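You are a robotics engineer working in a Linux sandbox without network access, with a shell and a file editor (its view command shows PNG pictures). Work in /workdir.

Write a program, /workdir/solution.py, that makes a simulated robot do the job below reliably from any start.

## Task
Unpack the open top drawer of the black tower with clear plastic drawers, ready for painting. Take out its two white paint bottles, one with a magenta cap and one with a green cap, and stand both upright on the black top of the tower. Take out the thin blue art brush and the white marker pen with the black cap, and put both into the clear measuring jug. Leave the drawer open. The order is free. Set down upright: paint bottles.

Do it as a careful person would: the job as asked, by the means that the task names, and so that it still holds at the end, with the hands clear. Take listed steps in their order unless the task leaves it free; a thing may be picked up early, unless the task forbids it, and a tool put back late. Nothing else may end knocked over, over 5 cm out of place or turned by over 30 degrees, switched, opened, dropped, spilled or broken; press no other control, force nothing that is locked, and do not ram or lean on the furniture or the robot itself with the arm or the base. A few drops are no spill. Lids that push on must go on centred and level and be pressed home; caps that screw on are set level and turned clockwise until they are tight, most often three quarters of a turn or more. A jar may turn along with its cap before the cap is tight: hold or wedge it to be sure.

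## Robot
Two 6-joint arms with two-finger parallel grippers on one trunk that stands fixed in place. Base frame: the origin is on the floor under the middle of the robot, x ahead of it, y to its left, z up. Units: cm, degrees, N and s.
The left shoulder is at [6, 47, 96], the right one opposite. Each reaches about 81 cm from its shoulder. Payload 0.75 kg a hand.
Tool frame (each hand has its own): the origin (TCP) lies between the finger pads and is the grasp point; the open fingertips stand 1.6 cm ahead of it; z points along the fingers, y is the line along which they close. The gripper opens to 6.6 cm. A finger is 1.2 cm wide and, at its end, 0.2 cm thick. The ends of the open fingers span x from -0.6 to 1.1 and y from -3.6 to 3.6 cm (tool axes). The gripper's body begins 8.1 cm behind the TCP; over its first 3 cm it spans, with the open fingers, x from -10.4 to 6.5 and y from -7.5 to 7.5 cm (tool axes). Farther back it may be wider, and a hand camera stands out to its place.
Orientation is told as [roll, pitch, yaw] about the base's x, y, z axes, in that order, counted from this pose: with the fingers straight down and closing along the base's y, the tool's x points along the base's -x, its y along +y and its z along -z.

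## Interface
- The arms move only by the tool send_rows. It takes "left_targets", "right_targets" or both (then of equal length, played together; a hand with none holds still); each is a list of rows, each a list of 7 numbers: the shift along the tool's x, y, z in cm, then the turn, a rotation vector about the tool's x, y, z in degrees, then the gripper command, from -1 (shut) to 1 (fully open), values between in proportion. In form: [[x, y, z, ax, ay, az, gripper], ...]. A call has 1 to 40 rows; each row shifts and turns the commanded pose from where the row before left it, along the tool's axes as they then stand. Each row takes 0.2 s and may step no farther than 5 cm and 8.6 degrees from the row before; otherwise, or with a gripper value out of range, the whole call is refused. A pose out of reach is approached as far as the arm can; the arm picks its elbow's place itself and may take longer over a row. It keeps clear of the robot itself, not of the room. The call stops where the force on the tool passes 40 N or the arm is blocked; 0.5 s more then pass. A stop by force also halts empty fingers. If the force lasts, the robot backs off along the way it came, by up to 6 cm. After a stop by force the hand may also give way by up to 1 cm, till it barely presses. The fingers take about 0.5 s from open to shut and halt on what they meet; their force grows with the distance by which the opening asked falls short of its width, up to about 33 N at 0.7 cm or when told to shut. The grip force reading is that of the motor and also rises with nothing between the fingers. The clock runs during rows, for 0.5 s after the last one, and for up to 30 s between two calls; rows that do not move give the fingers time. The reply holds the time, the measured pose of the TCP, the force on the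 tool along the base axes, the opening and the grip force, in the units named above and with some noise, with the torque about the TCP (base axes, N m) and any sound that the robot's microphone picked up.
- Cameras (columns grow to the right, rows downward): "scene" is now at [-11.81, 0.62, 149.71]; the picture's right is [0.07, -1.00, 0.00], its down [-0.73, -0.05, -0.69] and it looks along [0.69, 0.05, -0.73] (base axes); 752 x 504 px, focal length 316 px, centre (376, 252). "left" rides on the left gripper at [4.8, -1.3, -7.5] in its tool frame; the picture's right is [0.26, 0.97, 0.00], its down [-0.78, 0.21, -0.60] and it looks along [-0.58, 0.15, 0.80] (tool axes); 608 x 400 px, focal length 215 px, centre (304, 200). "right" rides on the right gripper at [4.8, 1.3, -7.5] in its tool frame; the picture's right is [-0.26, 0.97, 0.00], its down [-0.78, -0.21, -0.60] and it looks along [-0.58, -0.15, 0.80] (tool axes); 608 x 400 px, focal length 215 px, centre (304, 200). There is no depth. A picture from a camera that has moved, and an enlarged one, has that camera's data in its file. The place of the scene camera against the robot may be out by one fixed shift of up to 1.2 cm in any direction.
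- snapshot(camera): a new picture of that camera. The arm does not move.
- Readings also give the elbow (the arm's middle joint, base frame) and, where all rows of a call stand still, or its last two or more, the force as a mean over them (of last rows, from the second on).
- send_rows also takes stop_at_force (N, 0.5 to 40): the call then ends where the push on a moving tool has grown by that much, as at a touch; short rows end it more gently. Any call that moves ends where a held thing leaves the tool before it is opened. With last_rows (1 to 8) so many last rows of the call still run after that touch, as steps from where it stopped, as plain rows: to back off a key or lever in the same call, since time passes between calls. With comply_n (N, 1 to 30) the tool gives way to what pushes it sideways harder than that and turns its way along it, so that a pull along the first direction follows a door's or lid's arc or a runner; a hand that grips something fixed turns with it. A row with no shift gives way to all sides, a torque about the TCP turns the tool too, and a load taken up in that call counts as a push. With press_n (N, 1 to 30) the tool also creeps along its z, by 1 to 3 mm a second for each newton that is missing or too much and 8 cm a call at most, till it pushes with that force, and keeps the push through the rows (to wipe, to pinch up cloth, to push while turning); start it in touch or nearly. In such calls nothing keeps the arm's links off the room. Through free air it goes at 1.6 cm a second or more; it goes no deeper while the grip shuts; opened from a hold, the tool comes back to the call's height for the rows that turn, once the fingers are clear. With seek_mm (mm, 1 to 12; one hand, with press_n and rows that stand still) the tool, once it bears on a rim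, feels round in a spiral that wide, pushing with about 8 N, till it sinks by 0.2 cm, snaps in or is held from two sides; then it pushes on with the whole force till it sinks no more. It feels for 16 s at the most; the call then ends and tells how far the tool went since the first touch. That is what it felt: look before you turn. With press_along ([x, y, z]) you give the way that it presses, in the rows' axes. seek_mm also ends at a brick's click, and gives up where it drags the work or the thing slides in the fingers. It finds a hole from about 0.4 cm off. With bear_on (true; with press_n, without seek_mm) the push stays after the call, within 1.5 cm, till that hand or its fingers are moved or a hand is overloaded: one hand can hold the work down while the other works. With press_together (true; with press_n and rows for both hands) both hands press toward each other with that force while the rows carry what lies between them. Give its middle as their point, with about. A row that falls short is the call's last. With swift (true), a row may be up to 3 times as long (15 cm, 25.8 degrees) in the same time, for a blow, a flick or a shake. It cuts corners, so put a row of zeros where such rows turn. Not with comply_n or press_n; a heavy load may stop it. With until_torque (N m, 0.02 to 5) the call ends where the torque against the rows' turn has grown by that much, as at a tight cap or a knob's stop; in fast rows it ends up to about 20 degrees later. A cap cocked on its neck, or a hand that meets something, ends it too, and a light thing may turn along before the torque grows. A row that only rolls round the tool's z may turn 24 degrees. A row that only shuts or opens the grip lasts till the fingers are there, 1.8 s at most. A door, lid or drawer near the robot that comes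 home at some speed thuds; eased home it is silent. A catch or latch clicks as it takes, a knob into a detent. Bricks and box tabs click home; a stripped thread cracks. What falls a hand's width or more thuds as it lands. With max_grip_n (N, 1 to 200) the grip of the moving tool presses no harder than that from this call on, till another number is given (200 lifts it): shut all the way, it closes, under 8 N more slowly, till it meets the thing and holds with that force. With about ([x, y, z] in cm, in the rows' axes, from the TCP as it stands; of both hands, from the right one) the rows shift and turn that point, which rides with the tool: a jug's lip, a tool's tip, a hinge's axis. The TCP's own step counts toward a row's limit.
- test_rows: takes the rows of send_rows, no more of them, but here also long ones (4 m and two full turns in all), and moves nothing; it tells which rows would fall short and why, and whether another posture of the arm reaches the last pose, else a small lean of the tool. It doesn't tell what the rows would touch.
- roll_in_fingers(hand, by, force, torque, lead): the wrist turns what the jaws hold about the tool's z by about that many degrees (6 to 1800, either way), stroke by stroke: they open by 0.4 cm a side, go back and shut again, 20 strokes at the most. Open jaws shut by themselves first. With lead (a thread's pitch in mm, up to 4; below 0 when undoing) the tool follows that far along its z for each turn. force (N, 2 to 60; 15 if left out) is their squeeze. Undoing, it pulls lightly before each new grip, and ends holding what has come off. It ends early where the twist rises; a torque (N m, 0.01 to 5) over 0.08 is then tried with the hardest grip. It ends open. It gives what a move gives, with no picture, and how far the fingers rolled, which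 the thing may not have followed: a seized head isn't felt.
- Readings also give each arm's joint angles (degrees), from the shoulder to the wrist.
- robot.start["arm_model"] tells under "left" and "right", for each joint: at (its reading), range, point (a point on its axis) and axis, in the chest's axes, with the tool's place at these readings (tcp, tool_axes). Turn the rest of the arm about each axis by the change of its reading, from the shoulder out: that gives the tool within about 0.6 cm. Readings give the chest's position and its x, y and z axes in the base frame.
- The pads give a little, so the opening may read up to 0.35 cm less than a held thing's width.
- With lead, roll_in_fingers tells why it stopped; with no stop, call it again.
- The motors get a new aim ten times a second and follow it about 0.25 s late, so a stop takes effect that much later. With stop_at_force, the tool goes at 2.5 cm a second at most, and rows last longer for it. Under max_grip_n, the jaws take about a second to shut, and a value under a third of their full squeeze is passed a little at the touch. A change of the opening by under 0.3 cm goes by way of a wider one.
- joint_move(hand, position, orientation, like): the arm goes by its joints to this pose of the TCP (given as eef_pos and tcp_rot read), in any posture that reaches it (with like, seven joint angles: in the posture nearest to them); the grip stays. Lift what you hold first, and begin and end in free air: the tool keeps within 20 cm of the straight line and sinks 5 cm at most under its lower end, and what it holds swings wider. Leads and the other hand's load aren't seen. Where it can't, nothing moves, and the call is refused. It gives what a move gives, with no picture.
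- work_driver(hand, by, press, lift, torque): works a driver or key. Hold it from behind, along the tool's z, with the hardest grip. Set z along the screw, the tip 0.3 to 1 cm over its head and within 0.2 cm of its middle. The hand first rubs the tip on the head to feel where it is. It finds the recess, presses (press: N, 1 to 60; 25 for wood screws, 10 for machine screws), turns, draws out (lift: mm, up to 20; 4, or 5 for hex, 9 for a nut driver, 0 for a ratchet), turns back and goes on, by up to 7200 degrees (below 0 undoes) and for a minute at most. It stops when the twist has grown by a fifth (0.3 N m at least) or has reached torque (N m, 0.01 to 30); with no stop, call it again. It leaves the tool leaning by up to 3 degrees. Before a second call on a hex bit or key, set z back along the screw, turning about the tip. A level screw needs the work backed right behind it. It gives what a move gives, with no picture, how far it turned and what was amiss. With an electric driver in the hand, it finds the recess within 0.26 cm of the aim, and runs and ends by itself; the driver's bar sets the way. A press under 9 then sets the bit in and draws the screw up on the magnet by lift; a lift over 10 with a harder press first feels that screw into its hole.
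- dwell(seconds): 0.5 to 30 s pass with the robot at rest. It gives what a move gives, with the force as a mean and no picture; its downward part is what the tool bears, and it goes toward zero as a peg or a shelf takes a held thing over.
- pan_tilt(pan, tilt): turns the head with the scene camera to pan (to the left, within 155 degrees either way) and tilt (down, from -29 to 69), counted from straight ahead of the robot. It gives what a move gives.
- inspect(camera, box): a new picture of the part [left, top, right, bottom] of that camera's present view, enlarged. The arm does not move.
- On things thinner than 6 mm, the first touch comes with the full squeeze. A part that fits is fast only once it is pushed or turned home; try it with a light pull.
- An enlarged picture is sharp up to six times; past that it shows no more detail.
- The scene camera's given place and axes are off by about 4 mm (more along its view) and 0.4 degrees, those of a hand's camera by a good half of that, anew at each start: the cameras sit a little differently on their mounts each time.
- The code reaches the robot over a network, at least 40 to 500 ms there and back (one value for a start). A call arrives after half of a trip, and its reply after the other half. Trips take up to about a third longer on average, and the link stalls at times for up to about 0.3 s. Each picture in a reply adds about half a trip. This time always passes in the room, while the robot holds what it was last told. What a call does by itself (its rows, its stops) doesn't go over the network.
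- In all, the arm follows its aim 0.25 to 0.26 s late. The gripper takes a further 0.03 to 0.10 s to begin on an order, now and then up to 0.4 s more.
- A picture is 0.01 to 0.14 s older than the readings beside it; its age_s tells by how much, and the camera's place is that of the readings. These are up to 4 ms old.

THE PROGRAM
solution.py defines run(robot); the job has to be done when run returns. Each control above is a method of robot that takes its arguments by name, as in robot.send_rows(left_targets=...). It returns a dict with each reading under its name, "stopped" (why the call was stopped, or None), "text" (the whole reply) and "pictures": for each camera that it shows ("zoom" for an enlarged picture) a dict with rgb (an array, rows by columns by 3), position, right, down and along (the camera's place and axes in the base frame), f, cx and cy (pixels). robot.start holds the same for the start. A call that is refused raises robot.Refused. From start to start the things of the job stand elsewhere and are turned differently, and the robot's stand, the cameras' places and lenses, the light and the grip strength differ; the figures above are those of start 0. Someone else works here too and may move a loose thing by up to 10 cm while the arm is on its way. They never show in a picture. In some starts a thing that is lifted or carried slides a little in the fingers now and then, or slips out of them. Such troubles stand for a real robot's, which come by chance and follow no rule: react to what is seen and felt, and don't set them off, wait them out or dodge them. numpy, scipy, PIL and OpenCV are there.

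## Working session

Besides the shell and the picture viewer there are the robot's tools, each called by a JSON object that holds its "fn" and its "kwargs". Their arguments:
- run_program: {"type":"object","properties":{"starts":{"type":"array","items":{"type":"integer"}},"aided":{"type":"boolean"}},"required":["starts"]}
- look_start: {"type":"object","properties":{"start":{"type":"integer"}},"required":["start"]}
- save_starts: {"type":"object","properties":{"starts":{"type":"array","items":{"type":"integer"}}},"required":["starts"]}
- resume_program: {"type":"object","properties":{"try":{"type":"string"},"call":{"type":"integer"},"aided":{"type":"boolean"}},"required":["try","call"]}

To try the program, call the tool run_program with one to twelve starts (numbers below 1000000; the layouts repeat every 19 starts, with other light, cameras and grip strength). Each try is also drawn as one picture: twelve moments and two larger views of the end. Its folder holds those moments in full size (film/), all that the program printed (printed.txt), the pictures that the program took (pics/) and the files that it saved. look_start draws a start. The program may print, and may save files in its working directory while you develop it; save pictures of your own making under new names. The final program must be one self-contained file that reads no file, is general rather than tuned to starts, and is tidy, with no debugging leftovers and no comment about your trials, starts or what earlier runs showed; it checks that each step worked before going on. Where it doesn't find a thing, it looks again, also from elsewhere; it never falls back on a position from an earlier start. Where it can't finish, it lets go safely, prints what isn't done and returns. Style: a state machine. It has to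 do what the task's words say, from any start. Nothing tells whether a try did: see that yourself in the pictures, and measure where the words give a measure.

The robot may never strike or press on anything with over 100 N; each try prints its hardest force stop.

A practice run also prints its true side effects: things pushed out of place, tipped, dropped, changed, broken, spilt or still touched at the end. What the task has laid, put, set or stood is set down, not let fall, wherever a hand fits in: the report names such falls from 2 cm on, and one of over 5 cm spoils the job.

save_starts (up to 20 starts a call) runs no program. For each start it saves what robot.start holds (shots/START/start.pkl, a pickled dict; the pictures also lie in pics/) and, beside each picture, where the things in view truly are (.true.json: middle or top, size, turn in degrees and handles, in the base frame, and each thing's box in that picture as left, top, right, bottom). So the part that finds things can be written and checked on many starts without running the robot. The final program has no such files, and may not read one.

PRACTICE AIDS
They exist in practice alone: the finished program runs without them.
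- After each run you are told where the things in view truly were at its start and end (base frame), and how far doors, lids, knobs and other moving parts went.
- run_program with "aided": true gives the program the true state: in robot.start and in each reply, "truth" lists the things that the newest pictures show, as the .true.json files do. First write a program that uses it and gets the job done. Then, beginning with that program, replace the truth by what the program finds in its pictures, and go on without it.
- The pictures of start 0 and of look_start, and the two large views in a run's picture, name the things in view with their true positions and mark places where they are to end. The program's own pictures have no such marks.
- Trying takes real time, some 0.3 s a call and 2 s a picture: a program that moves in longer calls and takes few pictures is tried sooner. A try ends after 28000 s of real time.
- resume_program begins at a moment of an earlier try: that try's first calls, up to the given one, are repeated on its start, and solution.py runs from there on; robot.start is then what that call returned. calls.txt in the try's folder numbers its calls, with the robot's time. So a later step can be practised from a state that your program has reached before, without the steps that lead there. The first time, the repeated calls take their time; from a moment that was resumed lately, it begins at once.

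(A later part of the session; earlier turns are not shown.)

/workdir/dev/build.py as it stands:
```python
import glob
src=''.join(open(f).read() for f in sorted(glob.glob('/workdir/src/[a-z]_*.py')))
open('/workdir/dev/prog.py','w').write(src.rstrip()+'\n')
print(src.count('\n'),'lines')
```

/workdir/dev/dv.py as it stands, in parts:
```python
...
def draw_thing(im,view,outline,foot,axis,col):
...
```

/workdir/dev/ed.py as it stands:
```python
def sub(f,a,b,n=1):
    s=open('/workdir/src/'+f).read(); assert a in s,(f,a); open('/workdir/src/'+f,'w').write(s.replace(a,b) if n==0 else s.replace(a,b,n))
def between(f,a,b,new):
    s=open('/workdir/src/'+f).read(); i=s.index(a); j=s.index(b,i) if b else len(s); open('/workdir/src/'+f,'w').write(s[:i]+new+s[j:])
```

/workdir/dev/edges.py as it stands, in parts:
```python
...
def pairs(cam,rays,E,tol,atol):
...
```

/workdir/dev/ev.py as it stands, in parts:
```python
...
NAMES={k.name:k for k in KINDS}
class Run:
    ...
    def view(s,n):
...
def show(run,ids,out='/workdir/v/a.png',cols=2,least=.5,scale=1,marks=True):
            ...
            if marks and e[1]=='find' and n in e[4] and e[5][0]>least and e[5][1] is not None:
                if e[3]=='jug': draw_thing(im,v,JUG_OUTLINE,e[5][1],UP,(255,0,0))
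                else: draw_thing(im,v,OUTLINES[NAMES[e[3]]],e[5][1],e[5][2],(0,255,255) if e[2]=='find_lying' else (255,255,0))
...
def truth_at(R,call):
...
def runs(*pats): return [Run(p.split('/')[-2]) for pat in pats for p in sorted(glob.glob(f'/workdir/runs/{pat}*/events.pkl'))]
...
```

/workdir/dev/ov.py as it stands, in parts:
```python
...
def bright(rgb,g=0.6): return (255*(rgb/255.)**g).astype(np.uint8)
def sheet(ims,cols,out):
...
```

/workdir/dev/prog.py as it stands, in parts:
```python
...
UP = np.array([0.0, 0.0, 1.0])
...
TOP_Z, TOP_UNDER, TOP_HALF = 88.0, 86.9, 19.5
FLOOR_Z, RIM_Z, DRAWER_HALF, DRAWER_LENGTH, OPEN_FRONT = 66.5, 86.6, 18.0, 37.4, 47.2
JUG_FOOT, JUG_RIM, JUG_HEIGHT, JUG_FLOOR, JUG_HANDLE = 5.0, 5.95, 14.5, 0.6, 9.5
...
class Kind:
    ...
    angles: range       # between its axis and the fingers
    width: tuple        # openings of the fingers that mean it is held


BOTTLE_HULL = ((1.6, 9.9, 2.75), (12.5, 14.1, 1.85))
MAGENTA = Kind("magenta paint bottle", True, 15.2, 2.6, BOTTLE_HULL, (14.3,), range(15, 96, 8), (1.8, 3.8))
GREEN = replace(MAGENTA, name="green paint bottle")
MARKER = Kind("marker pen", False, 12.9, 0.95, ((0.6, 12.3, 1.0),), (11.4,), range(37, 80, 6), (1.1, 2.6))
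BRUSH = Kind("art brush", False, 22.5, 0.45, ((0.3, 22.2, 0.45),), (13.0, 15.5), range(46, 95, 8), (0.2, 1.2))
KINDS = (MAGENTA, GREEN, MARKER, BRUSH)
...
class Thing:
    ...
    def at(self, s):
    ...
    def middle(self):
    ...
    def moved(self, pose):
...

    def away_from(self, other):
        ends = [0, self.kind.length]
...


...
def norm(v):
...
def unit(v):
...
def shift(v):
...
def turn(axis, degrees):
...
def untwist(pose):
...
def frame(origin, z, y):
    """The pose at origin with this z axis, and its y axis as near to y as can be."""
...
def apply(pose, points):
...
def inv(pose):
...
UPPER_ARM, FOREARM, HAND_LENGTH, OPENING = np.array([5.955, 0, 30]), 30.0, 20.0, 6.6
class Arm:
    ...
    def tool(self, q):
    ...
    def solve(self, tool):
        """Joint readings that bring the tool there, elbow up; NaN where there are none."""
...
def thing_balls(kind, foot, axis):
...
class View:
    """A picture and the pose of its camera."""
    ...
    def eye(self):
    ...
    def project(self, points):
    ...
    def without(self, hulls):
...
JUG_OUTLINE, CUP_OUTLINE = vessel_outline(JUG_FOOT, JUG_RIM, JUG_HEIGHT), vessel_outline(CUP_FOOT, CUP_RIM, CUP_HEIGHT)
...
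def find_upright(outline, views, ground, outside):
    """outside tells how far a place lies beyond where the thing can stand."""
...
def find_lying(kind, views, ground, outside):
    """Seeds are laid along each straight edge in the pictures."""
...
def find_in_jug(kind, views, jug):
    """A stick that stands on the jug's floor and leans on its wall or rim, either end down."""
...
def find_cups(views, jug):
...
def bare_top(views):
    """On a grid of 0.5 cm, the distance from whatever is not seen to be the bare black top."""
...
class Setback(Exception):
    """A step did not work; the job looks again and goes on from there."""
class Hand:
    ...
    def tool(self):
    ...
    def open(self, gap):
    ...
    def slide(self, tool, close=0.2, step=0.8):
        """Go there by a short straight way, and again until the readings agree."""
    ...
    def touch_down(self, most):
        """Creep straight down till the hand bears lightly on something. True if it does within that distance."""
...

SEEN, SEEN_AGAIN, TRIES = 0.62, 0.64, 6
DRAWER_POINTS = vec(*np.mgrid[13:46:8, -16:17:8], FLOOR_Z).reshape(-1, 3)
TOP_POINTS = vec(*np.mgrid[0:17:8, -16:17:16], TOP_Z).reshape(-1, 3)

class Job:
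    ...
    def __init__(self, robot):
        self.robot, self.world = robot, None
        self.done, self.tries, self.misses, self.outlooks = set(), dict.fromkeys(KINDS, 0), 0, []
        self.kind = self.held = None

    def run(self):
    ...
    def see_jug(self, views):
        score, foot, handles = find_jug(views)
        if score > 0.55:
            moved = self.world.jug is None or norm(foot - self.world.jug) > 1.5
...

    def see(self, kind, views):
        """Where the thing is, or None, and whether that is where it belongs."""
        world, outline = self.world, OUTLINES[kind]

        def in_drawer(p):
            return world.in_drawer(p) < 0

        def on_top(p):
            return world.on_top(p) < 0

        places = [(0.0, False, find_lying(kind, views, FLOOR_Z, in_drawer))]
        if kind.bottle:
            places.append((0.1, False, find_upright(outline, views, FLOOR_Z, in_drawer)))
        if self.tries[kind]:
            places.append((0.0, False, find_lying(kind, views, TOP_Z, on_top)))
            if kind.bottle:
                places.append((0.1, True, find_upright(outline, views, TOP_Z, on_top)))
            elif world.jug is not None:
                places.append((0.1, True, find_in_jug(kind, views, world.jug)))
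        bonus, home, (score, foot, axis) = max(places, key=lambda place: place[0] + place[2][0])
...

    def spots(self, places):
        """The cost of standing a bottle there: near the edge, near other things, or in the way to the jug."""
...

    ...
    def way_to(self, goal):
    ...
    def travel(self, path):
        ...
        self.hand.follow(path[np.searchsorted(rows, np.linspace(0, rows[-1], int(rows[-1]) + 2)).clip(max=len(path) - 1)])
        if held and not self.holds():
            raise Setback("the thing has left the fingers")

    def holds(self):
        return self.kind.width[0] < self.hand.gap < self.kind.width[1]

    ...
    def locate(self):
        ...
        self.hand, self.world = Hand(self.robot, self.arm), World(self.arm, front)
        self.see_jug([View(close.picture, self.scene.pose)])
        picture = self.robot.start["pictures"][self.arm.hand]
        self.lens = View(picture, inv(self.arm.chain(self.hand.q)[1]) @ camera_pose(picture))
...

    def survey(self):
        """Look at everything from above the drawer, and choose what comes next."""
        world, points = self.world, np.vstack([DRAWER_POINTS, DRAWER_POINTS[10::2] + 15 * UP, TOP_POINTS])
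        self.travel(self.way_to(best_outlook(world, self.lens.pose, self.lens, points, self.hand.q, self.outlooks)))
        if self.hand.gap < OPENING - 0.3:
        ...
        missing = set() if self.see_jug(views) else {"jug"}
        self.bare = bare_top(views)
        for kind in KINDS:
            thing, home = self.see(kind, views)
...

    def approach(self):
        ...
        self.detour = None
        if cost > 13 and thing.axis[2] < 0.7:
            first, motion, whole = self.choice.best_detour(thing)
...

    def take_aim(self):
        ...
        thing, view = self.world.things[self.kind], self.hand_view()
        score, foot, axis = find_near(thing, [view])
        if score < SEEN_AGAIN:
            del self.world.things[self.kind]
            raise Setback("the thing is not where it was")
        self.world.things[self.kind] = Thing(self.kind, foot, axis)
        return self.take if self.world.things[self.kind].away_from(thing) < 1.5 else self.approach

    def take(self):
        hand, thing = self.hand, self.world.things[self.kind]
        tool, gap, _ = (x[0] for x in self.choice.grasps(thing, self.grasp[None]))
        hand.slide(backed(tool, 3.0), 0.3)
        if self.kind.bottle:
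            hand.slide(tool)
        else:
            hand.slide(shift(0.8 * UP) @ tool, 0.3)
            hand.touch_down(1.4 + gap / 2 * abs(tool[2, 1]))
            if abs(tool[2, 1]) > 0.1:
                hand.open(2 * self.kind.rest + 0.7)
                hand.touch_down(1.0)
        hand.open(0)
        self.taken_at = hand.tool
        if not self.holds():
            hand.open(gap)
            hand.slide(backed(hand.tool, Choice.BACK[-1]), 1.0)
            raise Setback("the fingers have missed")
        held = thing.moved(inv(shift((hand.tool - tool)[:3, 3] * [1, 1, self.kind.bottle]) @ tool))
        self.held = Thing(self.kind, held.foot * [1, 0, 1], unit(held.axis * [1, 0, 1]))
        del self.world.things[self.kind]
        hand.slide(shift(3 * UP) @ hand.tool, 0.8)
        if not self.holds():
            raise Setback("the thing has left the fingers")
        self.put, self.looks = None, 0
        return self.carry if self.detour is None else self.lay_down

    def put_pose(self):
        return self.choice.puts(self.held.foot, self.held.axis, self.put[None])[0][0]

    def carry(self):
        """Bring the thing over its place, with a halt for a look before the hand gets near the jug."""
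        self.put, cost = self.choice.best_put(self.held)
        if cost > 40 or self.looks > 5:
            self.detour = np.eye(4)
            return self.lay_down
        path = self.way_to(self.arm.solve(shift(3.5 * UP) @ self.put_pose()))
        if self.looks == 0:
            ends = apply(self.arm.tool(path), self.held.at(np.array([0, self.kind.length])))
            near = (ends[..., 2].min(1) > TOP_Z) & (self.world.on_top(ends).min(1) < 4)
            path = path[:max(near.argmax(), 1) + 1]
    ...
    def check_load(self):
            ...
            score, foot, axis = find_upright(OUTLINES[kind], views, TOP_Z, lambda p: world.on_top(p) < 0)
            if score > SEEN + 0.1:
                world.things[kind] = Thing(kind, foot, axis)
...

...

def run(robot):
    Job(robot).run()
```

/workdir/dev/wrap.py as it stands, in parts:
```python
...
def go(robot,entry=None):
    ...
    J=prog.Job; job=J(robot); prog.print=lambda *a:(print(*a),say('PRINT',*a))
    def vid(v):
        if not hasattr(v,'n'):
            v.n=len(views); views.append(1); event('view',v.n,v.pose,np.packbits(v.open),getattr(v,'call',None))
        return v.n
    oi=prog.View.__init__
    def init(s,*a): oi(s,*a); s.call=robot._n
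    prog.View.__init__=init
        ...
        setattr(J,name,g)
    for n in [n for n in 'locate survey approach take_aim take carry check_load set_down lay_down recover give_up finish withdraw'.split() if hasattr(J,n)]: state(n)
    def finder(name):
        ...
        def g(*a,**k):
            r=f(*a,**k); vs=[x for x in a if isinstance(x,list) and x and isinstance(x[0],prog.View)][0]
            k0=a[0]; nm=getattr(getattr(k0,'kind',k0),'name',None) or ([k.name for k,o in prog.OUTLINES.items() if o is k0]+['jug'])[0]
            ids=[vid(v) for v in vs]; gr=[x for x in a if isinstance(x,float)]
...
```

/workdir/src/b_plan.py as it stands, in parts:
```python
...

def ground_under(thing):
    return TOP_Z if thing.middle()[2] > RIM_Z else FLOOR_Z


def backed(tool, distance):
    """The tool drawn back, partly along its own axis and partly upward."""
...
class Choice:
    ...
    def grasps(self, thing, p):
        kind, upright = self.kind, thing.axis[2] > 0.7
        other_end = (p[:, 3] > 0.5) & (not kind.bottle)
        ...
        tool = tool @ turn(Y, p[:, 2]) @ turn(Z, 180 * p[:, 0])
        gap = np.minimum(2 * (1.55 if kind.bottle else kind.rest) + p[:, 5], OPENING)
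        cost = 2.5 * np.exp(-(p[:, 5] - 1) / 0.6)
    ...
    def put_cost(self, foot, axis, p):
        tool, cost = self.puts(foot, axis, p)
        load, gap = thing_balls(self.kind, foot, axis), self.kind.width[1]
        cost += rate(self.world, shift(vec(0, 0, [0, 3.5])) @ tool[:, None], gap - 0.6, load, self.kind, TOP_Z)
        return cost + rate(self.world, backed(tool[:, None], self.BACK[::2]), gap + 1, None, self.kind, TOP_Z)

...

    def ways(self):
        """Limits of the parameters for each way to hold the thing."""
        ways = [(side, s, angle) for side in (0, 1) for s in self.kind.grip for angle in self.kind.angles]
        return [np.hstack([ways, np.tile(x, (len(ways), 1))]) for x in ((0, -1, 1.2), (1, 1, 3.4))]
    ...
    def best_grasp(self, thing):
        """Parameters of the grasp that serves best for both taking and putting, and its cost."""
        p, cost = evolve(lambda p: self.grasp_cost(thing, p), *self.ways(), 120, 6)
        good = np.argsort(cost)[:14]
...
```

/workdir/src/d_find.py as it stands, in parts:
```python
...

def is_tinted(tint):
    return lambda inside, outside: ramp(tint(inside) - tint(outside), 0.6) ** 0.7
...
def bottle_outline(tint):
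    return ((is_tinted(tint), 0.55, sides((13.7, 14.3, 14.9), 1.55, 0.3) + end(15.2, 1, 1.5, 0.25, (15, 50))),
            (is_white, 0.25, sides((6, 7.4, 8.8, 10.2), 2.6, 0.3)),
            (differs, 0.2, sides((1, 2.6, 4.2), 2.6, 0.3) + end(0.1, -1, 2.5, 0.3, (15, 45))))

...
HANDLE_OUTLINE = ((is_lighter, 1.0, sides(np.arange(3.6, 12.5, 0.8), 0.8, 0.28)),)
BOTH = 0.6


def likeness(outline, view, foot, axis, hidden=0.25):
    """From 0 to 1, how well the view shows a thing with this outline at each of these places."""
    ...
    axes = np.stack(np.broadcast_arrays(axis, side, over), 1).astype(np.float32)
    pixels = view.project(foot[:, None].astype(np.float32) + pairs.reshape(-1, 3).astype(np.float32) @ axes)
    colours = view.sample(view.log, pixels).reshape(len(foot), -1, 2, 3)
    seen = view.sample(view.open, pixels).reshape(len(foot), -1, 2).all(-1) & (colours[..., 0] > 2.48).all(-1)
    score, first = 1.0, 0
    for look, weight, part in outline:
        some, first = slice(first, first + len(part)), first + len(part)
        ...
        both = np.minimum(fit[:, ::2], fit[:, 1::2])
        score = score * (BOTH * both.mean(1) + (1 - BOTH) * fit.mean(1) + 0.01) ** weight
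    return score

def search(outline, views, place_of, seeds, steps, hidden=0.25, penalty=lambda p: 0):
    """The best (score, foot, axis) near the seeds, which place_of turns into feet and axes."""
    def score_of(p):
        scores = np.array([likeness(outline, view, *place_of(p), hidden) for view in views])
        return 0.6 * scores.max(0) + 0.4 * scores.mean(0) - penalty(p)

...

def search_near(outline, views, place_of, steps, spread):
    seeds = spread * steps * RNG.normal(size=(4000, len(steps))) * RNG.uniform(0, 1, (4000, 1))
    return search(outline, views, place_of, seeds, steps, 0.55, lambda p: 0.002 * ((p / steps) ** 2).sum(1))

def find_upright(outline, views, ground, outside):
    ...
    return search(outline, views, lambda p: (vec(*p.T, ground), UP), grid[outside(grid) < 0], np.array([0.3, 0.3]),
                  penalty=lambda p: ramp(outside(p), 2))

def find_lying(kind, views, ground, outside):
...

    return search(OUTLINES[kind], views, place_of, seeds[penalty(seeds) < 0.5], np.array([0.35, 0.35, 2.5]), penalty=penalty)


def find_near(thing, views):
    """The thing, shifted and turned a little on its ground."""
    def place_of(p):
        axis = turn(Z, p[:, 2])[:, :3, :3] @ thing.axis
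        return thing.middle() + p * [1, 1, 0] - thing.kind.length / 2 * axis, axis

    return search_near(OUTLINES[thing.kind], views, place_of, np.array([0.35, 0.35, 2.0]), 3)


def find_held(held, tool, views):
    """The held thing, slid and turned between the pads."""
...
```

View /workdir/v/a.png

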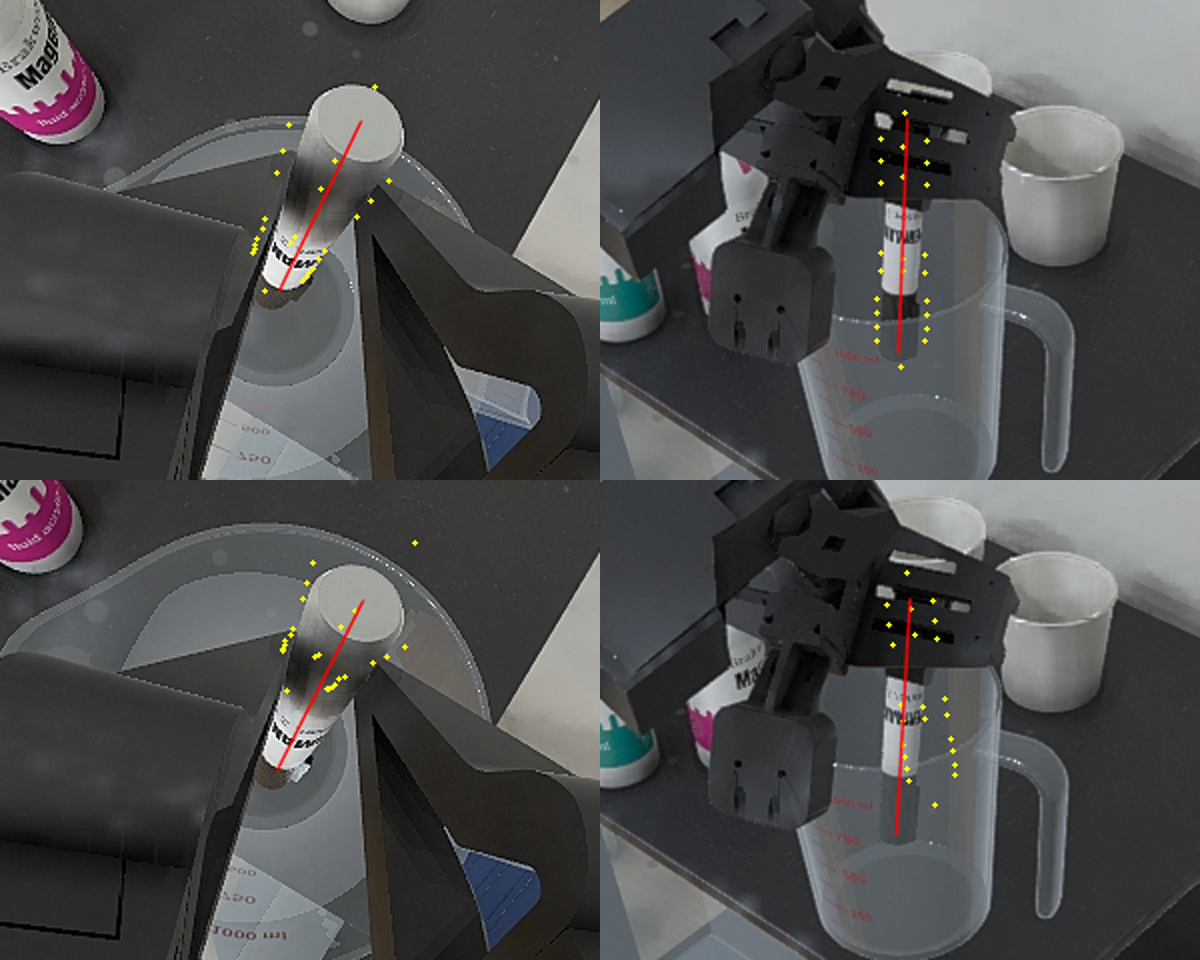

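```bash
cd /workdir/dev; python3 - <<'EOF'
from ed import *
sub('d_find.py','BOTH = 0.6\n','')
sub('d_find.py','(BOTH * both.mean(1) + (1 - BOTH) * fit.mean(1) + 0.01)','(0.7 * both.mean(1) + 0.3 * fit.mean(1) + 0.01)')
sub('d_find.py','def is_tinted','''def lenient(look):
    return lambda inside, outside: 0.2 + 0.8 * look(inside, outside)


def is_tinted''')
sub('d_find.py','(is_white, 0.25, sides','(lenient(is_white), 0.25, sides')
sub('d_find.py','(differs, 0.2, sides((1, 2.6','(lenient(differs), 0.2, sides((1, 2.6')
sub('d_find.py','def likeness(outline, view, foot, axis, hidden=0.25):','def likeness(outline, view, foot, axis, hidden=0.2):')
sub('d_find.py','''    pixels = view.project(foot[:, None].astype(np.float32) + pairs.reshape(-1, 3).astype(np.float32) @ axes)
''','''    points = foot[:, None].astype(np.float32) + pairs.reshape(-1, 3).astype(np.float32) @ axes
    pixels = view.project(points)
''')
sub('d_find.py','''    score, first = 1.0, 0
''','''    if outline in (OUTLINES[MARKER], OUTLINES[BRUSH]):
        seen &= np.abs(unit(points[:, ::2] - view.eye.astype(np.float32)) @ axes[:, 0, :, None])[..., 0] < 0.92
    score, first = 1.0, 0
''')
sub('d_find.py','if outline in (OUTLINES[MARKER], OUTLINES[BRUSH]):','if outline is OUTLINES[MARKER] or outline is OUTLINES[BRUSH]:')
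sub('d_find.py','''def search(outline, views, place_of, seeds, steps, hidden=0.25, penalty=lambda p: 0):
    """The best (score, foot, axis) near the seeds, which place_of turns into feet and axes."""''','''def search(outline, views, place_of, seeds, steps, penalty=lambda p: 0, hidden=0.2, either=0.6):
    """The best (score, foot, axis) near the seeds, which place_of turns into feet and axes.

    hidden is the score of what is not in view; either, how far one view alone is enough.
    """''')
sub('d_find.py','0.6 * scores.max(0) + 0.4 * scores.mean(0)','either * scores.max(0) + (1 - either) * scores.mean(0)')
sub('d_find.py','steps, 0.55, lambda p: 0.002 * ((p / steps) ** 2).sum(1))','steps, lambda p: PULL * ((p / steps) ** 2).sum(1), HID, 0)')
sub('d_find.py','def search_near','PULL, HID = 0.003, 0.45\n\n\ndef search_near')
sub('d_find.py','penalty=lambda p: ramp(outside(p), 2))','lambda p: ramp(outside(p), 2))')
sub('d_find.py','penalty=penalty)','penalty)')
between('d_find.py','def find_near','def find_held','''def find_near(thing, views):
    """The thing, shifted and turned a little; a change of its height stands for the arm's sag."""
    def place_of(p):
        axis = turn(Z, p[:, 3])[:, :3, :3] @ thing.axis
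        return thing.middle() + p[:, :3] - thing.kind.length / 2 * axis, axis

    return search_near(OUTLINES[thing.kind], views, place_of, np.array([0.4, 0.4, 0.25, 2.0]), 2.5)


''')
EOF
python3 build.py; sed -i 's/print(\*key,len(L),.true./print(*key,len(L),"true"/' t_near.py; python3 t_near.py 008 009; python3 t_near.py 008 009 PULL=0.008 | grep -A1 held;  python3 t_sur.py 008 009 | cut -c1-130
```

```text
1399 lines
find_held art 10 true [0.53 0.54 0.65] false [0. 0. 0.] err [0.6  1.13] prior [0.69 0.99]
     worst 0093:38 1.2/1.1(0.54) 0092:56 1.1/0.1(0.63) 0091:51 1.0/1.0(0.53) 0091:49 0.8/0.7(0.71) 0092:54 0.7/0.7(0.66) 0080:36 0.5/0.6(0.67)
find_held bot 25 true [0.52 0.53 0.63] false [0. 0. 0.] err [0.52 1.36] prior [0.6  1.31]
     worst 0093:8 1.7/1.6(0.53) 0093:6 1.7/1.3(0.53) 0080:10 1.4/1.4(0.68) 0080:8 1.3/1.3(0.68) 0091:4 1.1/0.8(0.63) 0091:13 1.0/0.7(0.63)
find_held mar 17 true [0.32 0.48 0.55] false [0. 0. 0.] err [0.65 1.46] prior [1.05 2.7 ]
     worst 0092:39 2.8/5.6(0.32) 0091:42 1.6/1.3(0.56) 0092:35 1.4/1.3(0.53) 0092:37 1.4/4.6(0.43) 0092:31 1.1/1.2(0.58) 0092:33 1.1/0.6(0.57)
find_near art 6 true [0.05 0.43 0.9 ] false [0.16 0.34 0.38] err [0.63 2.7 ] prior [0.44 3.17]
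     worst 0080:30 4.4/5.9(0.05) 0092:53 1.0/0.4(0.86) 0080:33 0.6/0.5(0.98) 0094:43 0.6/0.3(0.80) 0091:48 0.5/0.5(1.01) 0093:37 0.4/0.3(0.93)
find_near bot 23 true [0.05 0.52 0.6 ] false [0.05 0.1  0.23] err [ 0.71 10.96] prior [ 0.18 12.44]
     worst 0091:27 17.4/17.5(0.05) 0091:17 13.4/15.5(0.52) 0091:20 13.3/16.0(0.42) 0093:12 1.6/0.1(0.57) 0092:13 1.3/0.2(0.59) 0093:21 1.1/0.2(0.58)
find_near mar 7 true [0.65 0.66 0.89] false [0.17 0.26 0.32] err [0.82 1.08] prior [0.27 0.65]
     worst 0091:41 1.3/1.2(0.81) 0093:30 1.0/0.3(0.94) 0094:36 0.9/0.3(0.65) 0080:23 0.8/0.2(0.93) 0092:30 0.8/0.2(0.89) 0094:25 0.7/0.3(0.68)
find_held art 10 true [0.5  0.51 0.64] false [0. 0. 0.] err [0.49 0.85] prior [0.69 0.99]
     worst 0091:51 0.9/1.0(0.51) 0093:38 0.8/1.1(0.50) 0091:49 0.8/0.7(0.70) 0092:54 0.7/0.7(0.65) 0080:34 0.5/0.6(0.64) 0092:56 0.5/0.1(0.60)
find_held bot 25 true [0.48 0.52 0.62] false [0. 0. 0.] err [0.57 1.25] prior [0.6  1.31]
     worst 0093:8 1.8/1.6(0.52) 0080:10 1.4/1.4(0.68) 0093:6 1.3/1.3(0.48) 0080:8 1.2/1.3(0.68) 0091:13 1.0/0.7(0.61) 0091:4 0.9/0.8(0.62)
find_held mar 17 true [0.28 0.43 0.54] false [0. 0. 0.] err [0.91 3.25] prior [1.05 2.7 ]
     worst 0092:39 5.8/5.6(0.28) 0092:37 5.5/4.6(0.32) 0091:42 1.8/1.3(0.54) 0094:39 1.4/1.4(0.56) 0093:31 1.2/1.3(0.60) 0092:35 1.2/1.3(0.52)
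27 surveys
art jug False 22 median 0.26 | 0.31(0091:46 lyF) 0.30(0091:28 lyF) 0.29(0091:15 lyF) 0.28(0091:8 lyF)
art jug True 5 median 0.56 err 1.83 4.87 | 0.51(0092:58 e1.0) 0.52(0094:48 e0.8) 0.56(0093:42 e1.8) 0.58(0091:53 e4.9)
art lyF False 5 median 0.18 | 0.28(0091:53 jug) 0.19(0092:58 jug) 0.18(0080:38 jug) 0.18(0094:48 jug)
art lyF True 22 median 0.95 err 0.45 0.76 | 0.70(0091:28 e0.7) 0.83(0091:8 e0.3) 0.84(0091:39 e0.3) 0.85(0091:15 e0.6)
art lyT False 27 median 0.31 | 0.33(0091:39 lyF) 0.32(0092:28 lyF) 0.32(0080:12 lyF) 0.32(0080:31 lyF)
bot lyF False 54 median 0.27 | 0.68(0093:1 upF) 0.67(0091:8 upF) 0.66(0091:1 upF) 0.63(0092:1 upF)
bot lyT False 54 median 0.51 | 0.76(0080:38 upT) 0.76(0080:31 upT) 0.75(0080:28 upT) 0.75(0092:58 upT)
bot upF False 37 median 0.25 | 0.36(0080:38 upT) 0.35(0080:28 upT) 0.35(0080:31 upT) 0.33(0080:21 upT)
bot upF True 17 median 0.83 err 0.14 0.35 | 0.56(0080:1 e0.1) 0.61(0094:1 e0.1) 0.65(0092:8 e0.1) 0.77(0091:1 e0.3)
bot upT False 17 median 0.25 | 0.29(0094:16 upF) 0.28(0092:8 upF) 0.28(0093:1 upF) 0.28(0093:1 upF)
bot upT True 37 median 0.88 err 0.18 34.00 | 0.25(0091:39 e13.9) 0.26(0091:28 e23.4) 0.26(0091:53 e34.0) 0.28(0091:46 e24.3)
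jug  True 27 median 0.85 err 0.14 0.36 | 0.53(0091:28 e0.1) 0.54(0091:39 e0.0) 0.60(0091:53 e0.3) 0.65(0091:15 e0.3)
mar jug False 16 median 0.25 | 0.29(0091:28 lyF) 0.28(0091:39 lyF) 0.28(0093:10 lyF) 0.27(0080:12 lyF)
mar jug True 11 median 0.64 err 0.48 0.82 | 0.36(0092:58 e0.7) 0.48(0091:46 e0.5) 0.56(0091:53 e0.8) 0.57(0092:41 e0.2)
mar lyF False 11 median 0.27 | 0.37(0092:58 jug) 0.35(0092:41 jug) 0.30(0094:48 jug) 0.29(0091:46 jug)
mar lyF True 16 median 0.83 err 0.20 0.64 | 0.62(0091:28 e0.1) 0.64(0094:1 e0.2) 0.72(0094:16 e0.2) 0.72(0091:15 e0.3)
mar lyT False 27 median 0.33 | 0.68(0091:39 lyF) 0.46(0092:8 lyF) 0.46(0091:8 lyF) 0.45(0092:1 lyF)
```

```bash
cd /workdir/dev; python3 - <<'EOF'
from ed import *
sub('d_find.py','''    points = foot[:, None].astype(np.float32) + pairs.reshape(-1, 3).astype(np.float32) @ axes
''','''    closer = 1 - np.clip(7 * norm(foot + pairs[:, 0, 0].mean() * axis - view.eye).mean() / view.f, FINE, 1)
    pairs = pairs + closer * (pairs.mean(1, keepdims=True) - pairs) * [0, 1, 1]
    points = foot[:, None].astype(np.float32) + pairs.reshape(-1, 3).astype(np.float32) @ axes
''')
sub('d_find.py','PULL, HID = 0.003, 0.45','PULL, HID, FINE = 0.003, 0.45, 0.4')
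EOF
python3 build.py; cat > t_cap.py <<'EOF'
from ev import *
ims=[]
for R in runs(*sys.argv[1:]):
    first=False
    for e in R.ev:
        if e[1]=='state': 
            st=e; first|=e[2]=='take'
        if e[1]=='find' and e[2]=='find_near' and 'bottle' in e[3]:
            k=NAMES[e[3]]; v=R.view(e[4][0]); T=truth_at(R,e[0])[0][k]; t=Thing(k,*st[4][e[3]]); s,f,a=find_near(t,[v]); near=(e[5][1]-T.foot,f-T.foot,s,unit(T.at(14.3)-v.eye))
        if e[1]=='find' and e[2]=='find_held' and first and 'bottle' in e[3]:
            first=False; k=NAMES[e[3]]; v=R.view(e[4][0]); tool=[x for x in R.ev if x[1]=='state' and x[0]>=e[0] and x[2]=='check_load'][0][8]; h=Thing(k,*st[7])
            s,f,a=find_held(h,tool,[v]); g=Thing(k,f,a); T=truth_at(R,e[0])[0][k]
            print(R.run,k.name[:3],'used',near[0],'new',near[1],'%.2f'%near[2],'ray',near[3],'| cap planned',h.at(14.3),'seen',apply(inv(tool),g.at(14.3)),'%.2f'%s,'pivot %.0f'%np.degrees(np.arccos(h.axis@(tool[:3,:3].T@T.axis))))
            im=bright(v.rgb,.8); draw_thing(im,v,OUTLINES[k],f,a,(255,255,0)); cv2.drawMarker(im,tuple(v.project(tool[:3,3]).astype(int)),(0,255,0)); ims.append(im[40:300,170:430])
sheet(ims,5,'../v/a.png')
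EOF
python3 t_cap.py 008 009
```

```text
1401 lines
008_start0 mag used [0.45 0.55 0.  ] new [0.27 0.42 0.1 ] 0.82 ray [-0.45  0.73 -0.52] | cap planned [-0.03  0.   -0.19] seen [ 0.2   0.13 -0.12] 0.68 pivot 1
008_start0 gre used [ 0.17 -0.57  0.  ] new [ 0.2  -0.65 -0.17] 0.80 ray [ 0.03 -0.68 -0.73] | cap planned [-0.02  0.   -0.06] seen [-0.12  0.09 -0.57] 0.55 pivot 1
009_start1 mag used [ 0.04 -0.5   0.  ] new [-0.32 -0.32 -0.18] 0.75 ray [-0.89  0.26 -0.38] | cap planned [ 0.   0.  -0.1] seen [ 0.23 -0.07 -0.34] 0.62 pivot 2
009_start1 gre used [-0.09 -0.58  0.  ] new [ 0.01 -0.26  0.06] 0.87 ray [-0.57 -0.61 -0.55] | cap planned [ 0.25 -0.   -0.03] seen [ 0.73  0.05 -0.42] 0.59 pivot 0
009_start2 mag used [0.22 0.04 0.  ] new [-0.83  0.18  0.14] 0.73 ray [-0.92  0.25 -0.29] | cap planned [ 0.07 -0.   -0.16] seen [-0.61  0.17 -0.21] 0.65 pivot 1
009_start2 gre used [-0.23  0.02  0.  ] new [ 0.42 -0.   -0.41] 0.59 ray [ 0.84 -0.13 -0.52] | cap planned [ 0.13  0.   -0.07] seen [0.16 0.16 0.02] 0.68 pivot 1
009_start3 mag used [ 0.09 -0.22  0.  ] new [ 0.15 -0.29  0.07] 0.71 ray [-0.42  0.82 -0.39] | cap planned [ 0.04 -0.    0.03] seen [-0.1   0.02 -1.05] 0.55 pivot 4
009_start4 mag used [-0.05 -0.38  0.  ] new [0.36 0.13 0.06] 0.63 ray [ 0.6   0.62 -0.52] | cap planned [ 0.15 -0.   -0.07] seen [ 0.29  0.06 -0.07] 0.60 pivot 0
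009_start4 gre used [-0.16 -0.03  0.  ] new [0.05 0.04 0.2 ] 0.80 ray [-0.63 -0.31 -0.71] | cap planned [ 0.03  0.   -0.14] seen [ 0.03  0.09 -0.42] 0.56 pivot 0
```

View /workdir/v/a.png

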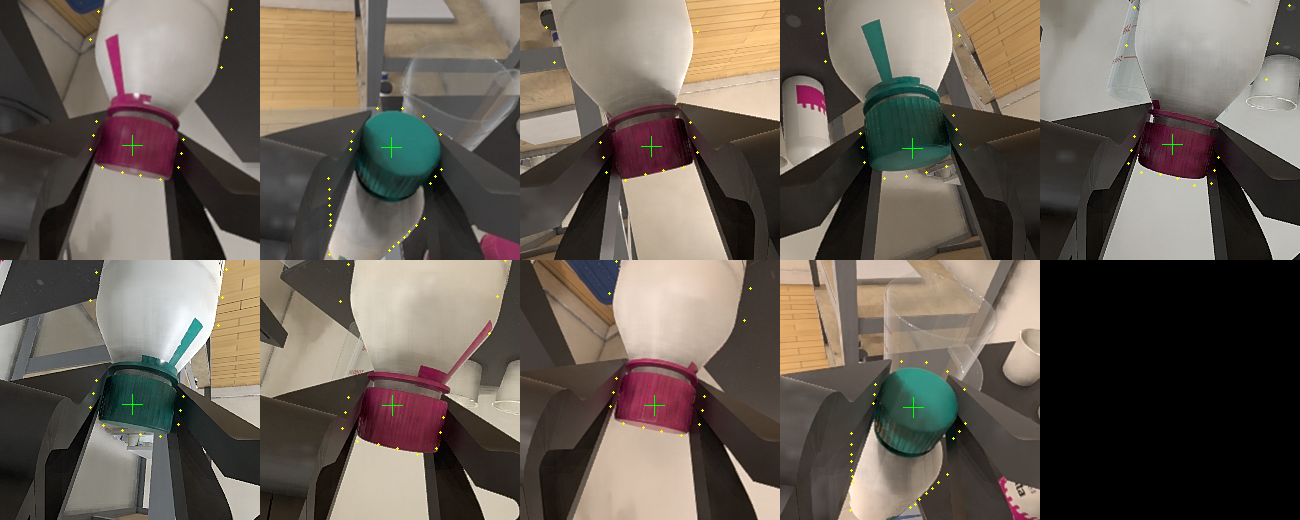

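```bash
cd /workdir/dev; python3 - <<'EOF'
from ed import *
sub('d_find.py','PULL, HID, FINE = 0.003, 0.45, 0.4\n\n\n','')
sub('d_find.py','lambda p: PULL * ((p / steps) ** 2).sum(1), HID, 0)','lambda p: 0.003 * ((p / steps) ** 2).sum(1), 0.45, 0)')
sub('d_find.py','/ view.f, FINE, 1)','/ view.f, 0.4, 1)')
sub('a_base.py','''    width: tuple        # openings of the fingers that mean it is held
''','''
    def width(self, s):
        return np.where(self.bottle & (s > 12.5), 3.1, 2 * self.rest)
''')
sub('a_base.py','(14.3,), range(15, 96, 8), (1.8, 3.8))','(14.3,), range(15, 96, 8))')
sub('a_base.py','range(37, 80, 6), (1.1, 2.6))','range(37, 80, 6))')
sub('a_base.py','range(46, 95, 8), (0.2, 1.2))','range(46, 95, 8))')
sub('a_base.py','''    def away_from''','''    def upright(self):
        return self.axis[2] > 0.7

    def ground(self):
        return self.foot[2] - (0 if self.upright() else self.kind.rest)

    def away_from''')
between('b_plan.py','def ground_under','def backed','')
sub('b_plan.py','kind, upright = self.kind, thing.axis[2] > 0.7','kind, upright = self.kind, thing.upright()')
sub('b_plan.py','gap = np.minimum(2 * (1.55 if kind.bottle else kind.rest) + p[:, 5], OPENING)','gap = np.minimum(kind.width(p[:, 1]) + p[:, 5], OPENING)')
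sub('b_plan.py','ground_under(thing)','thing.ground()',0)
sub('b_plan.py','thing_balls(self.kind, foot, axis), self.kind.width[1]','thing_balls(self.kind, foot, axis), self.kind.width(-(foot * axis).sum(-1))')
sub('b_plan.py','tool[:, None], gap - 0.6, load','tool[:, None], gap, load')
sub('b_plan.py','self.BACK[::2]), gap + 1, None','self.BACK[::2]), gap + 1.6, None')
sub('b_plan.py','''    def ways(self):
        """Limits of the parameters for each way to hold the thing."""
        ways = [(side, s, angle) for side in (0, 1) for s in self.kind.grip for angle in self.kind.angles]''','''    def ways(self, thing):
        """Limits of the parameters for each way to hold the thing; a lying bottle is held by its middle."""
        places = (6.0, 8.0) if self.kind.bottle and not thing.upright() else self.kind.grip
        ways = [(side, s, angle) for side in (0, 1) for s in places for angle in self.kind.angles]''')
sub('b_plan.py','self.ways()','self.ways(thing)',0)
sub('f_job.py','SEEN, SEEN_AGAIN, TRIES = 0.62, 0.64, 6','SEEN, SURE, TRIES = 0.48, 0.62, 7')
sub('f_job.py','''        self.done, self.tries, self.misses, self.outlooks = set(), dict.fromkeys(KINDS, 0), 0, []
''','''        self.done, self.put_away, self.tries = set(), set(), dict.fromkeys(KINDS, 0)
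        self.misses, self.outlooks = 0, []
''')
sub('f_job.py','score > 0.55','score > SEEN',0)
between('f_job.py','    def see(self','    def spots','''    def see(self, kind, views):
        """Where the thing is, or None, and whether that is where it belongs."""
        world, outline = self.world, OUTLINES[kind]
        on_top = [view.without(world.hulls(kind, True)) for view in views]
        views = [view.without(world.hulls(kind, False)) for view in views]
        doubt = SURE - SEEN if kind in self.put_away else 0
        places = [(-doubt, False, find_lying(kind, views, FLOOR_Z, world.in_drawer))]
        if kind.bottle:
            places.append((0.15 - doubt, False, find_upright(outline, views, FLOOR_Z, world.in_drawer)))
        if kind in self.lifted:
            places.append((SEEN - SURE, False, find_lying(kind, on_top, TOP_Z, world.on_top)))
            if kind.bottle:
                places.append((0.15, True, find_upright(outline, views, TOP_Z, world.on_top)))
            elif world.jug is not None:
                places.append((doubt, True, find_in_jug(kind, views, world.jug)))
        bonus, home, (score, foot, axis) = max(places, key=lambda place: place[0] + place[2][0])
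        return (Thing(kind, foot, axis), home) if score + min(bonus, 0.05) > SEEN else (None, False)

''')
sub('f_job.py','self.done, self.put_away, self.tries = set(), set(), dict','self.lifted, self.put_away, self.done, self.tries = set(), set(), set(), dict')
sub('f_job.py','''        return self.kind.width[0] < self.hand.gap < self.kind.width[1]''','''        width = self.kind.width(self.grasp[1])
        return 0.6 * width - 0.3 < self.hand.gap < width + 0.7''')
sub('f_job.py','''        self.see_jug([View(close.picture, self.scene.pose)])
''','''        close.pose = self.scene.pose
        if self.see_jug([close]):
            self.world.cups = find_cups([close], self.world.jug)
''')
sub('f_job.py','best_outlook(world, self.lens.pose, self.lens, points,','best_outlook(world, self.lens, self.scene, points,')
sub('f_job.py','''        world, points = self.world, np.vstack([DRAWER_POINTS, DRAWER_POINTS[10::2] + 15 * UP, TOP_POINTS])
''','''        world, points = self.world, np.vstack([DRAWER_POINTS, DRAWER_POINTS[10::2] + 15 * UP, TOP_POINTS, TOP_POINTS[6:] + 14 * UP])
''')
sub('f_job.py','np.mgrid[0:17:8, -16:17:16]','np.mgrid[-8:17:8, -16:17:16]')
sub('f_job.py','''        self.bare = bare_top(views)
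''','''        if not self.lifted and not missing:
            world.cups = find_cups(views, world.jug)
        self.bare = bare_top(views)
''')
sub('f_job.py','cost > 13 and thing.axis[2] < 0.7','cost > 13 and not thing.upright()')
between('f_job.py','        score, foot, axis = find_near(thing, [view])','    def take(self)','''        score, foot, axis = find_near(thing, [view])
        found = Thing(self.kind, foot, axis)
        if self.kind is BRUSH and thing.ground() < RIM_Z:
            other, foot, axis = find_lying(BRUSH, [view], FLOOR_Z, self.world.in_drawer)
            score = 0 if other > score + 0.1 and Thing(BRUSH, foot, axis).away_from(found) > 2.5 else score
        if score < SEEN - 0.05 or found.away_from(thing) > 2.5:
            raise Setback(f"the {self.kind.name} is not where it was")
        self.world.things[self.kind] = found
        return self.take

''')
between('f_job.py','    def take(self)','def run(robot)','''    def take(self):
        hand, thing = self.hand, self.world.things[self.kind]
        tool, gap, _ = (x[0] for x in self.choice.grasps(thing, self.grasp[None]))
        hand.slide(backed(tool, 3.0), 0.4)
        if self.kind.bottle:
            hand.slide(tool, 0.25)
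        else:
            hand.slide(shift((1.0 + gap / 2 * abs(tool[2, 1])) * UP) @ tool, 0.3)
            hand.touch_down(3.0)
            if abs(tool[2, 1]) > 0.1:
                hand.open(2 * self.kind.rest + 0.7)
                hand.touch_down(1.0)
        hand.open(0)
        if not self.holds():
            hand.open(gap)
            hand.slide(backed(hand.tool, Choice.BACK[-1]), 1.0)
            raise Setback(f"the fingers have missed the {self.kind.name}")
        held = thing.moved(inv(shift((hand.tool - tool)[:3, 3] * [1, 1, self.kind.bottle]) @ tool))
        self.held = Thing(self.kind, held.foot * [1, 0, 1], unit(held.axis * [1, 0, 1]))
        self.taken_from = hand.tool @ frame(self.held.foot, self.held.axis, (0, 1, 0))
        self.lifted.add(self.kind)
        self.put_away.discard(self.kind)
        del self.world.things[self.kind]
        self.looks = 0
        hand.slide(shift(3 * UP) @ hand.tool, 0.8)
        self.feel_load()
        return self.carry if self.detour is None else self.lay_down

    def put_pose(self):
        return self.choice.puts(self.held.foot, self.held.axis, self.put[None])[0][0]

    def carry(self):
        """Bring the thing over its place, with halts for a look before the top and before the jug's mouth."""
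        self.put, cost = self.choice.best_put(self.held, self.hand.q)
        if cost > 45 or self.looks > 8:
            return self.lay_down
        path = self.way_to(self.arm.solve(shift(3.5 * UP) @ self.put_pose()))
        ends = apply(self.arm.tool(path), self.held.at(np.array([0, self.kind.length])))
        halts = [((ends[..., 2].min(1) > TOP_Z) & (self.world.on_top(ends).min(1) < 4)).argmax()]
        if not self.kind.bottle:
            halts.append((norm((ends - self.world.jug - JUG_HEIGHT * UP) * [1, 1, 2]).min(1) < 8).argmax())
        halts = [i for i in halts if norm(ends[i] - ends[0]).max() > 6]
        self.arrived = not halts
        self.travel(path[:min(halts, default=len(path)) + 1])
        return self.check_load

    def check_load(self):
        """See how the thing sits in the fingers, and where the jug and the other bottle are now."""
        world, planned = self.world, self.put_pose()
        views = [self.hand_view(), self.scene_view(TOP_Z)]
        score, foot, axis = find_held(self.held, self.hand.tool, views)
        if score > SEEN:
            self.held = Thing(self.kind, foot, axis).moved(inv(self.hand.tool))
        load = self.held.moved(self.hand.tool)
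        views = [view.without([thing_balls(self.kind, load.foot, load.axis)]) for view in views]
        self.see_jug(views)
        for kind in self.done & {MAGENTA, GREEN}:
            score, foot, axis = find_upright(OUTLINES[kind], views, TOP_Z, world.on_top)
            if score > SURE:
                world.things[kind] = Thing(kind, foot, axis)
        self.looks += 1
        change = untwist(inv(planned) @ self.put_pose())
        cost = self.choice.put_cost(self.held.foot, self.held.axis, self.put[None])[0]
        steady = norm(change[:3]) < 2.5 and norm(change[3:]) < 12 and cost < 15 + 4 * self.looks
        return self.set_down if self.arrived and steady else self.carry

    def set_down(self):
        hand, tool = self.hand, self.put_pose()
        hand.slide(shift(2.5 * UP) @ tool, 0.8)
        self.feel_load()
        if not self.kind.bottle:
            hand.slide(tool, 0.5, 0.5)
        elif not hand.touch_down(5.0):
            raise Setback("the bottle has not met the top")
        self.feel_load()
        self.put_away.add(self.kind)
        self.let_go()
        return self.survey

    def lay_down(self):
        """Set the thing down where it came from, or else where it can be taken with a better grasp."""
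        place = self.taken_from if self.detour is None else self.detour @ self.taken_from
        tool = place @ inv(frame(self.held.foot, self.held.axis, (0, 1, 0)))
        self.travel(self.way_to(self.arm.solve(shift(3 * UP) @ tool)))
        self.hand.slide(shift(1.2 * UP) @ tool, 0.4)
        return self.release

    def release(self):
        self.hand.touch_down(6.0)
        self.let_go()
        return self.survey

    def recover(self):
        """After a setback: go on with what is still held, or else look again."""
        self.misses += 1
        if self.held is not None and self.holds():
            self.looks, self.detour = self.looks + 1, None
            return self.carry if self.looks < 14 else self.release if self.looks < 17 else None
        self.held = None
        return self.survey if self.misses < 30 else None


''')
sub('f_job.py','''        if held and not self.holds():
            raise Setback("the thing has left the fingers")
''','''        self.feel_load()

    def feel_load(self):
        if self.held and not self.holds():
            raise Setback(f"the {self.kind.name} has left the fingers")
''')
EOF
python3 build.py; sed -i 's/lay_down recover give_up/lay_down release recover give_up/' wrap.py; python3 - <<'EOF'
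s=open('/workdir/dev/wrap.py').read()
s=s.replace("or ([k.name for k,o in prog.OUTLINES.items() if o is k0]+['jug'])[0]","or ([k.name for k,o in prog.OUTLINES.items() if o is k0]+['cup' if k0 is prog.CUP_OUTLINE else 'jug'])[0]")
s=s.replace("    def vid(v):\n","    def vid(v):\n        v=getattr(v,'orig',v)\n").replace("s.call=robot._n","s.call=robot._n; s.orig=s")
open('/workdir/dev/wrap.py','w').write(s)
s=open('/workdir/dev/ev.py').read().replace("if e[3]=='jug': draw_thing(im,v,JUG_OUTLINE,","if e[3] in('jug','cup'): draw_thing(im,v,JUG_OUTLINE if e[3]=='jug' else CUP_OUTLINE,"); open('/workdir/dev/ev.py','w').write(s)
EOF
cat t_plan.py; python3 -m pyflakes prog.py 2>/dev/null | head
```

```text
1420 lines
from tru import *
import time,sys
np.set_printoptions(precision=1,suppress=True,linewidth=170)
for s in map(int,sys.argv[1:]):
    arm=Arm('right' if s==1 else 'left',base_of(s)); w=World(arm,47.2); w.things,(w.jug,h)=layout(s); w.handles=[h]
    def spots(p):
        edge=np.abs(p[...,:2]).max(-1)
        sh=apply(arm.base,arm.shoulder[:3,3])
        return 3*np.exp(-(line_distance(p[...,:2],w.jug[:2],sh[:2])/7)**2)+2*np.exp((edge-15.5)/1.2)+np.where(p[...,0]<0,np.inf,0)+np.where(norm((p-w.jug)[...,:2])<8,np.inf,0)
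    q=np.array([-36.9,-1.3,61,0,120,-36.8]) if s!=1 else np.array([0,-19.2,90.8,0,108.9,0])
    print('start',s,flush=True)
    for k in KINDS:
        t0=time.time(); c=Choice(w,k,spots); th=w.things[k]; p,cost=c.best_grasp(th); t1=time.time()
        tool,gap,_=[x[0] for x in c.grasps(th,p[None])]; held=th.moved(inv(tool)); foot,axis=held.foot,held.axis
        put,pc=c.best_put(held); t2=time.time()
        qg=arm.solve(tool); qp=arm.solve(put); load=thing_balls(k,foot,axis)
        p1=plan_path(w,q,arm.solve(backed(tool,6.)),gap); t3=time.time()
        p2=plan_path(w,arm.solve(shift(3*UP)@tool),arm.solve(shift(3.5*UP)@put),k.width[1]-.6,held); t4=time.time()
        c1=p1 is not None and w.clearance(even(p1,200),gap).min(); c2=p2 is not None and w.clearance(even(p2,200),k.width[1]-.6,load,k).min()
        w.things[k]=held.moved(put)
        print(' %-7s cost %.1f put %.1f'%(k.name[:7],cost,pc),p[:6],'clr %.1f %.1f paths %.1f %.1f'%(w.clearance(qg,gap,None,k,FLOOR_Z),w.clearance(qp,k.width[1],load,k,TOP_Z),c1,c2),'foot',w.things[k].foot,w.things[k].axis,'t',np.diff([t0,t1,t2,t3,t4]))
        q=arm.solve(backed(put,6.))
        if k is MARKER: del w.things[k]
```

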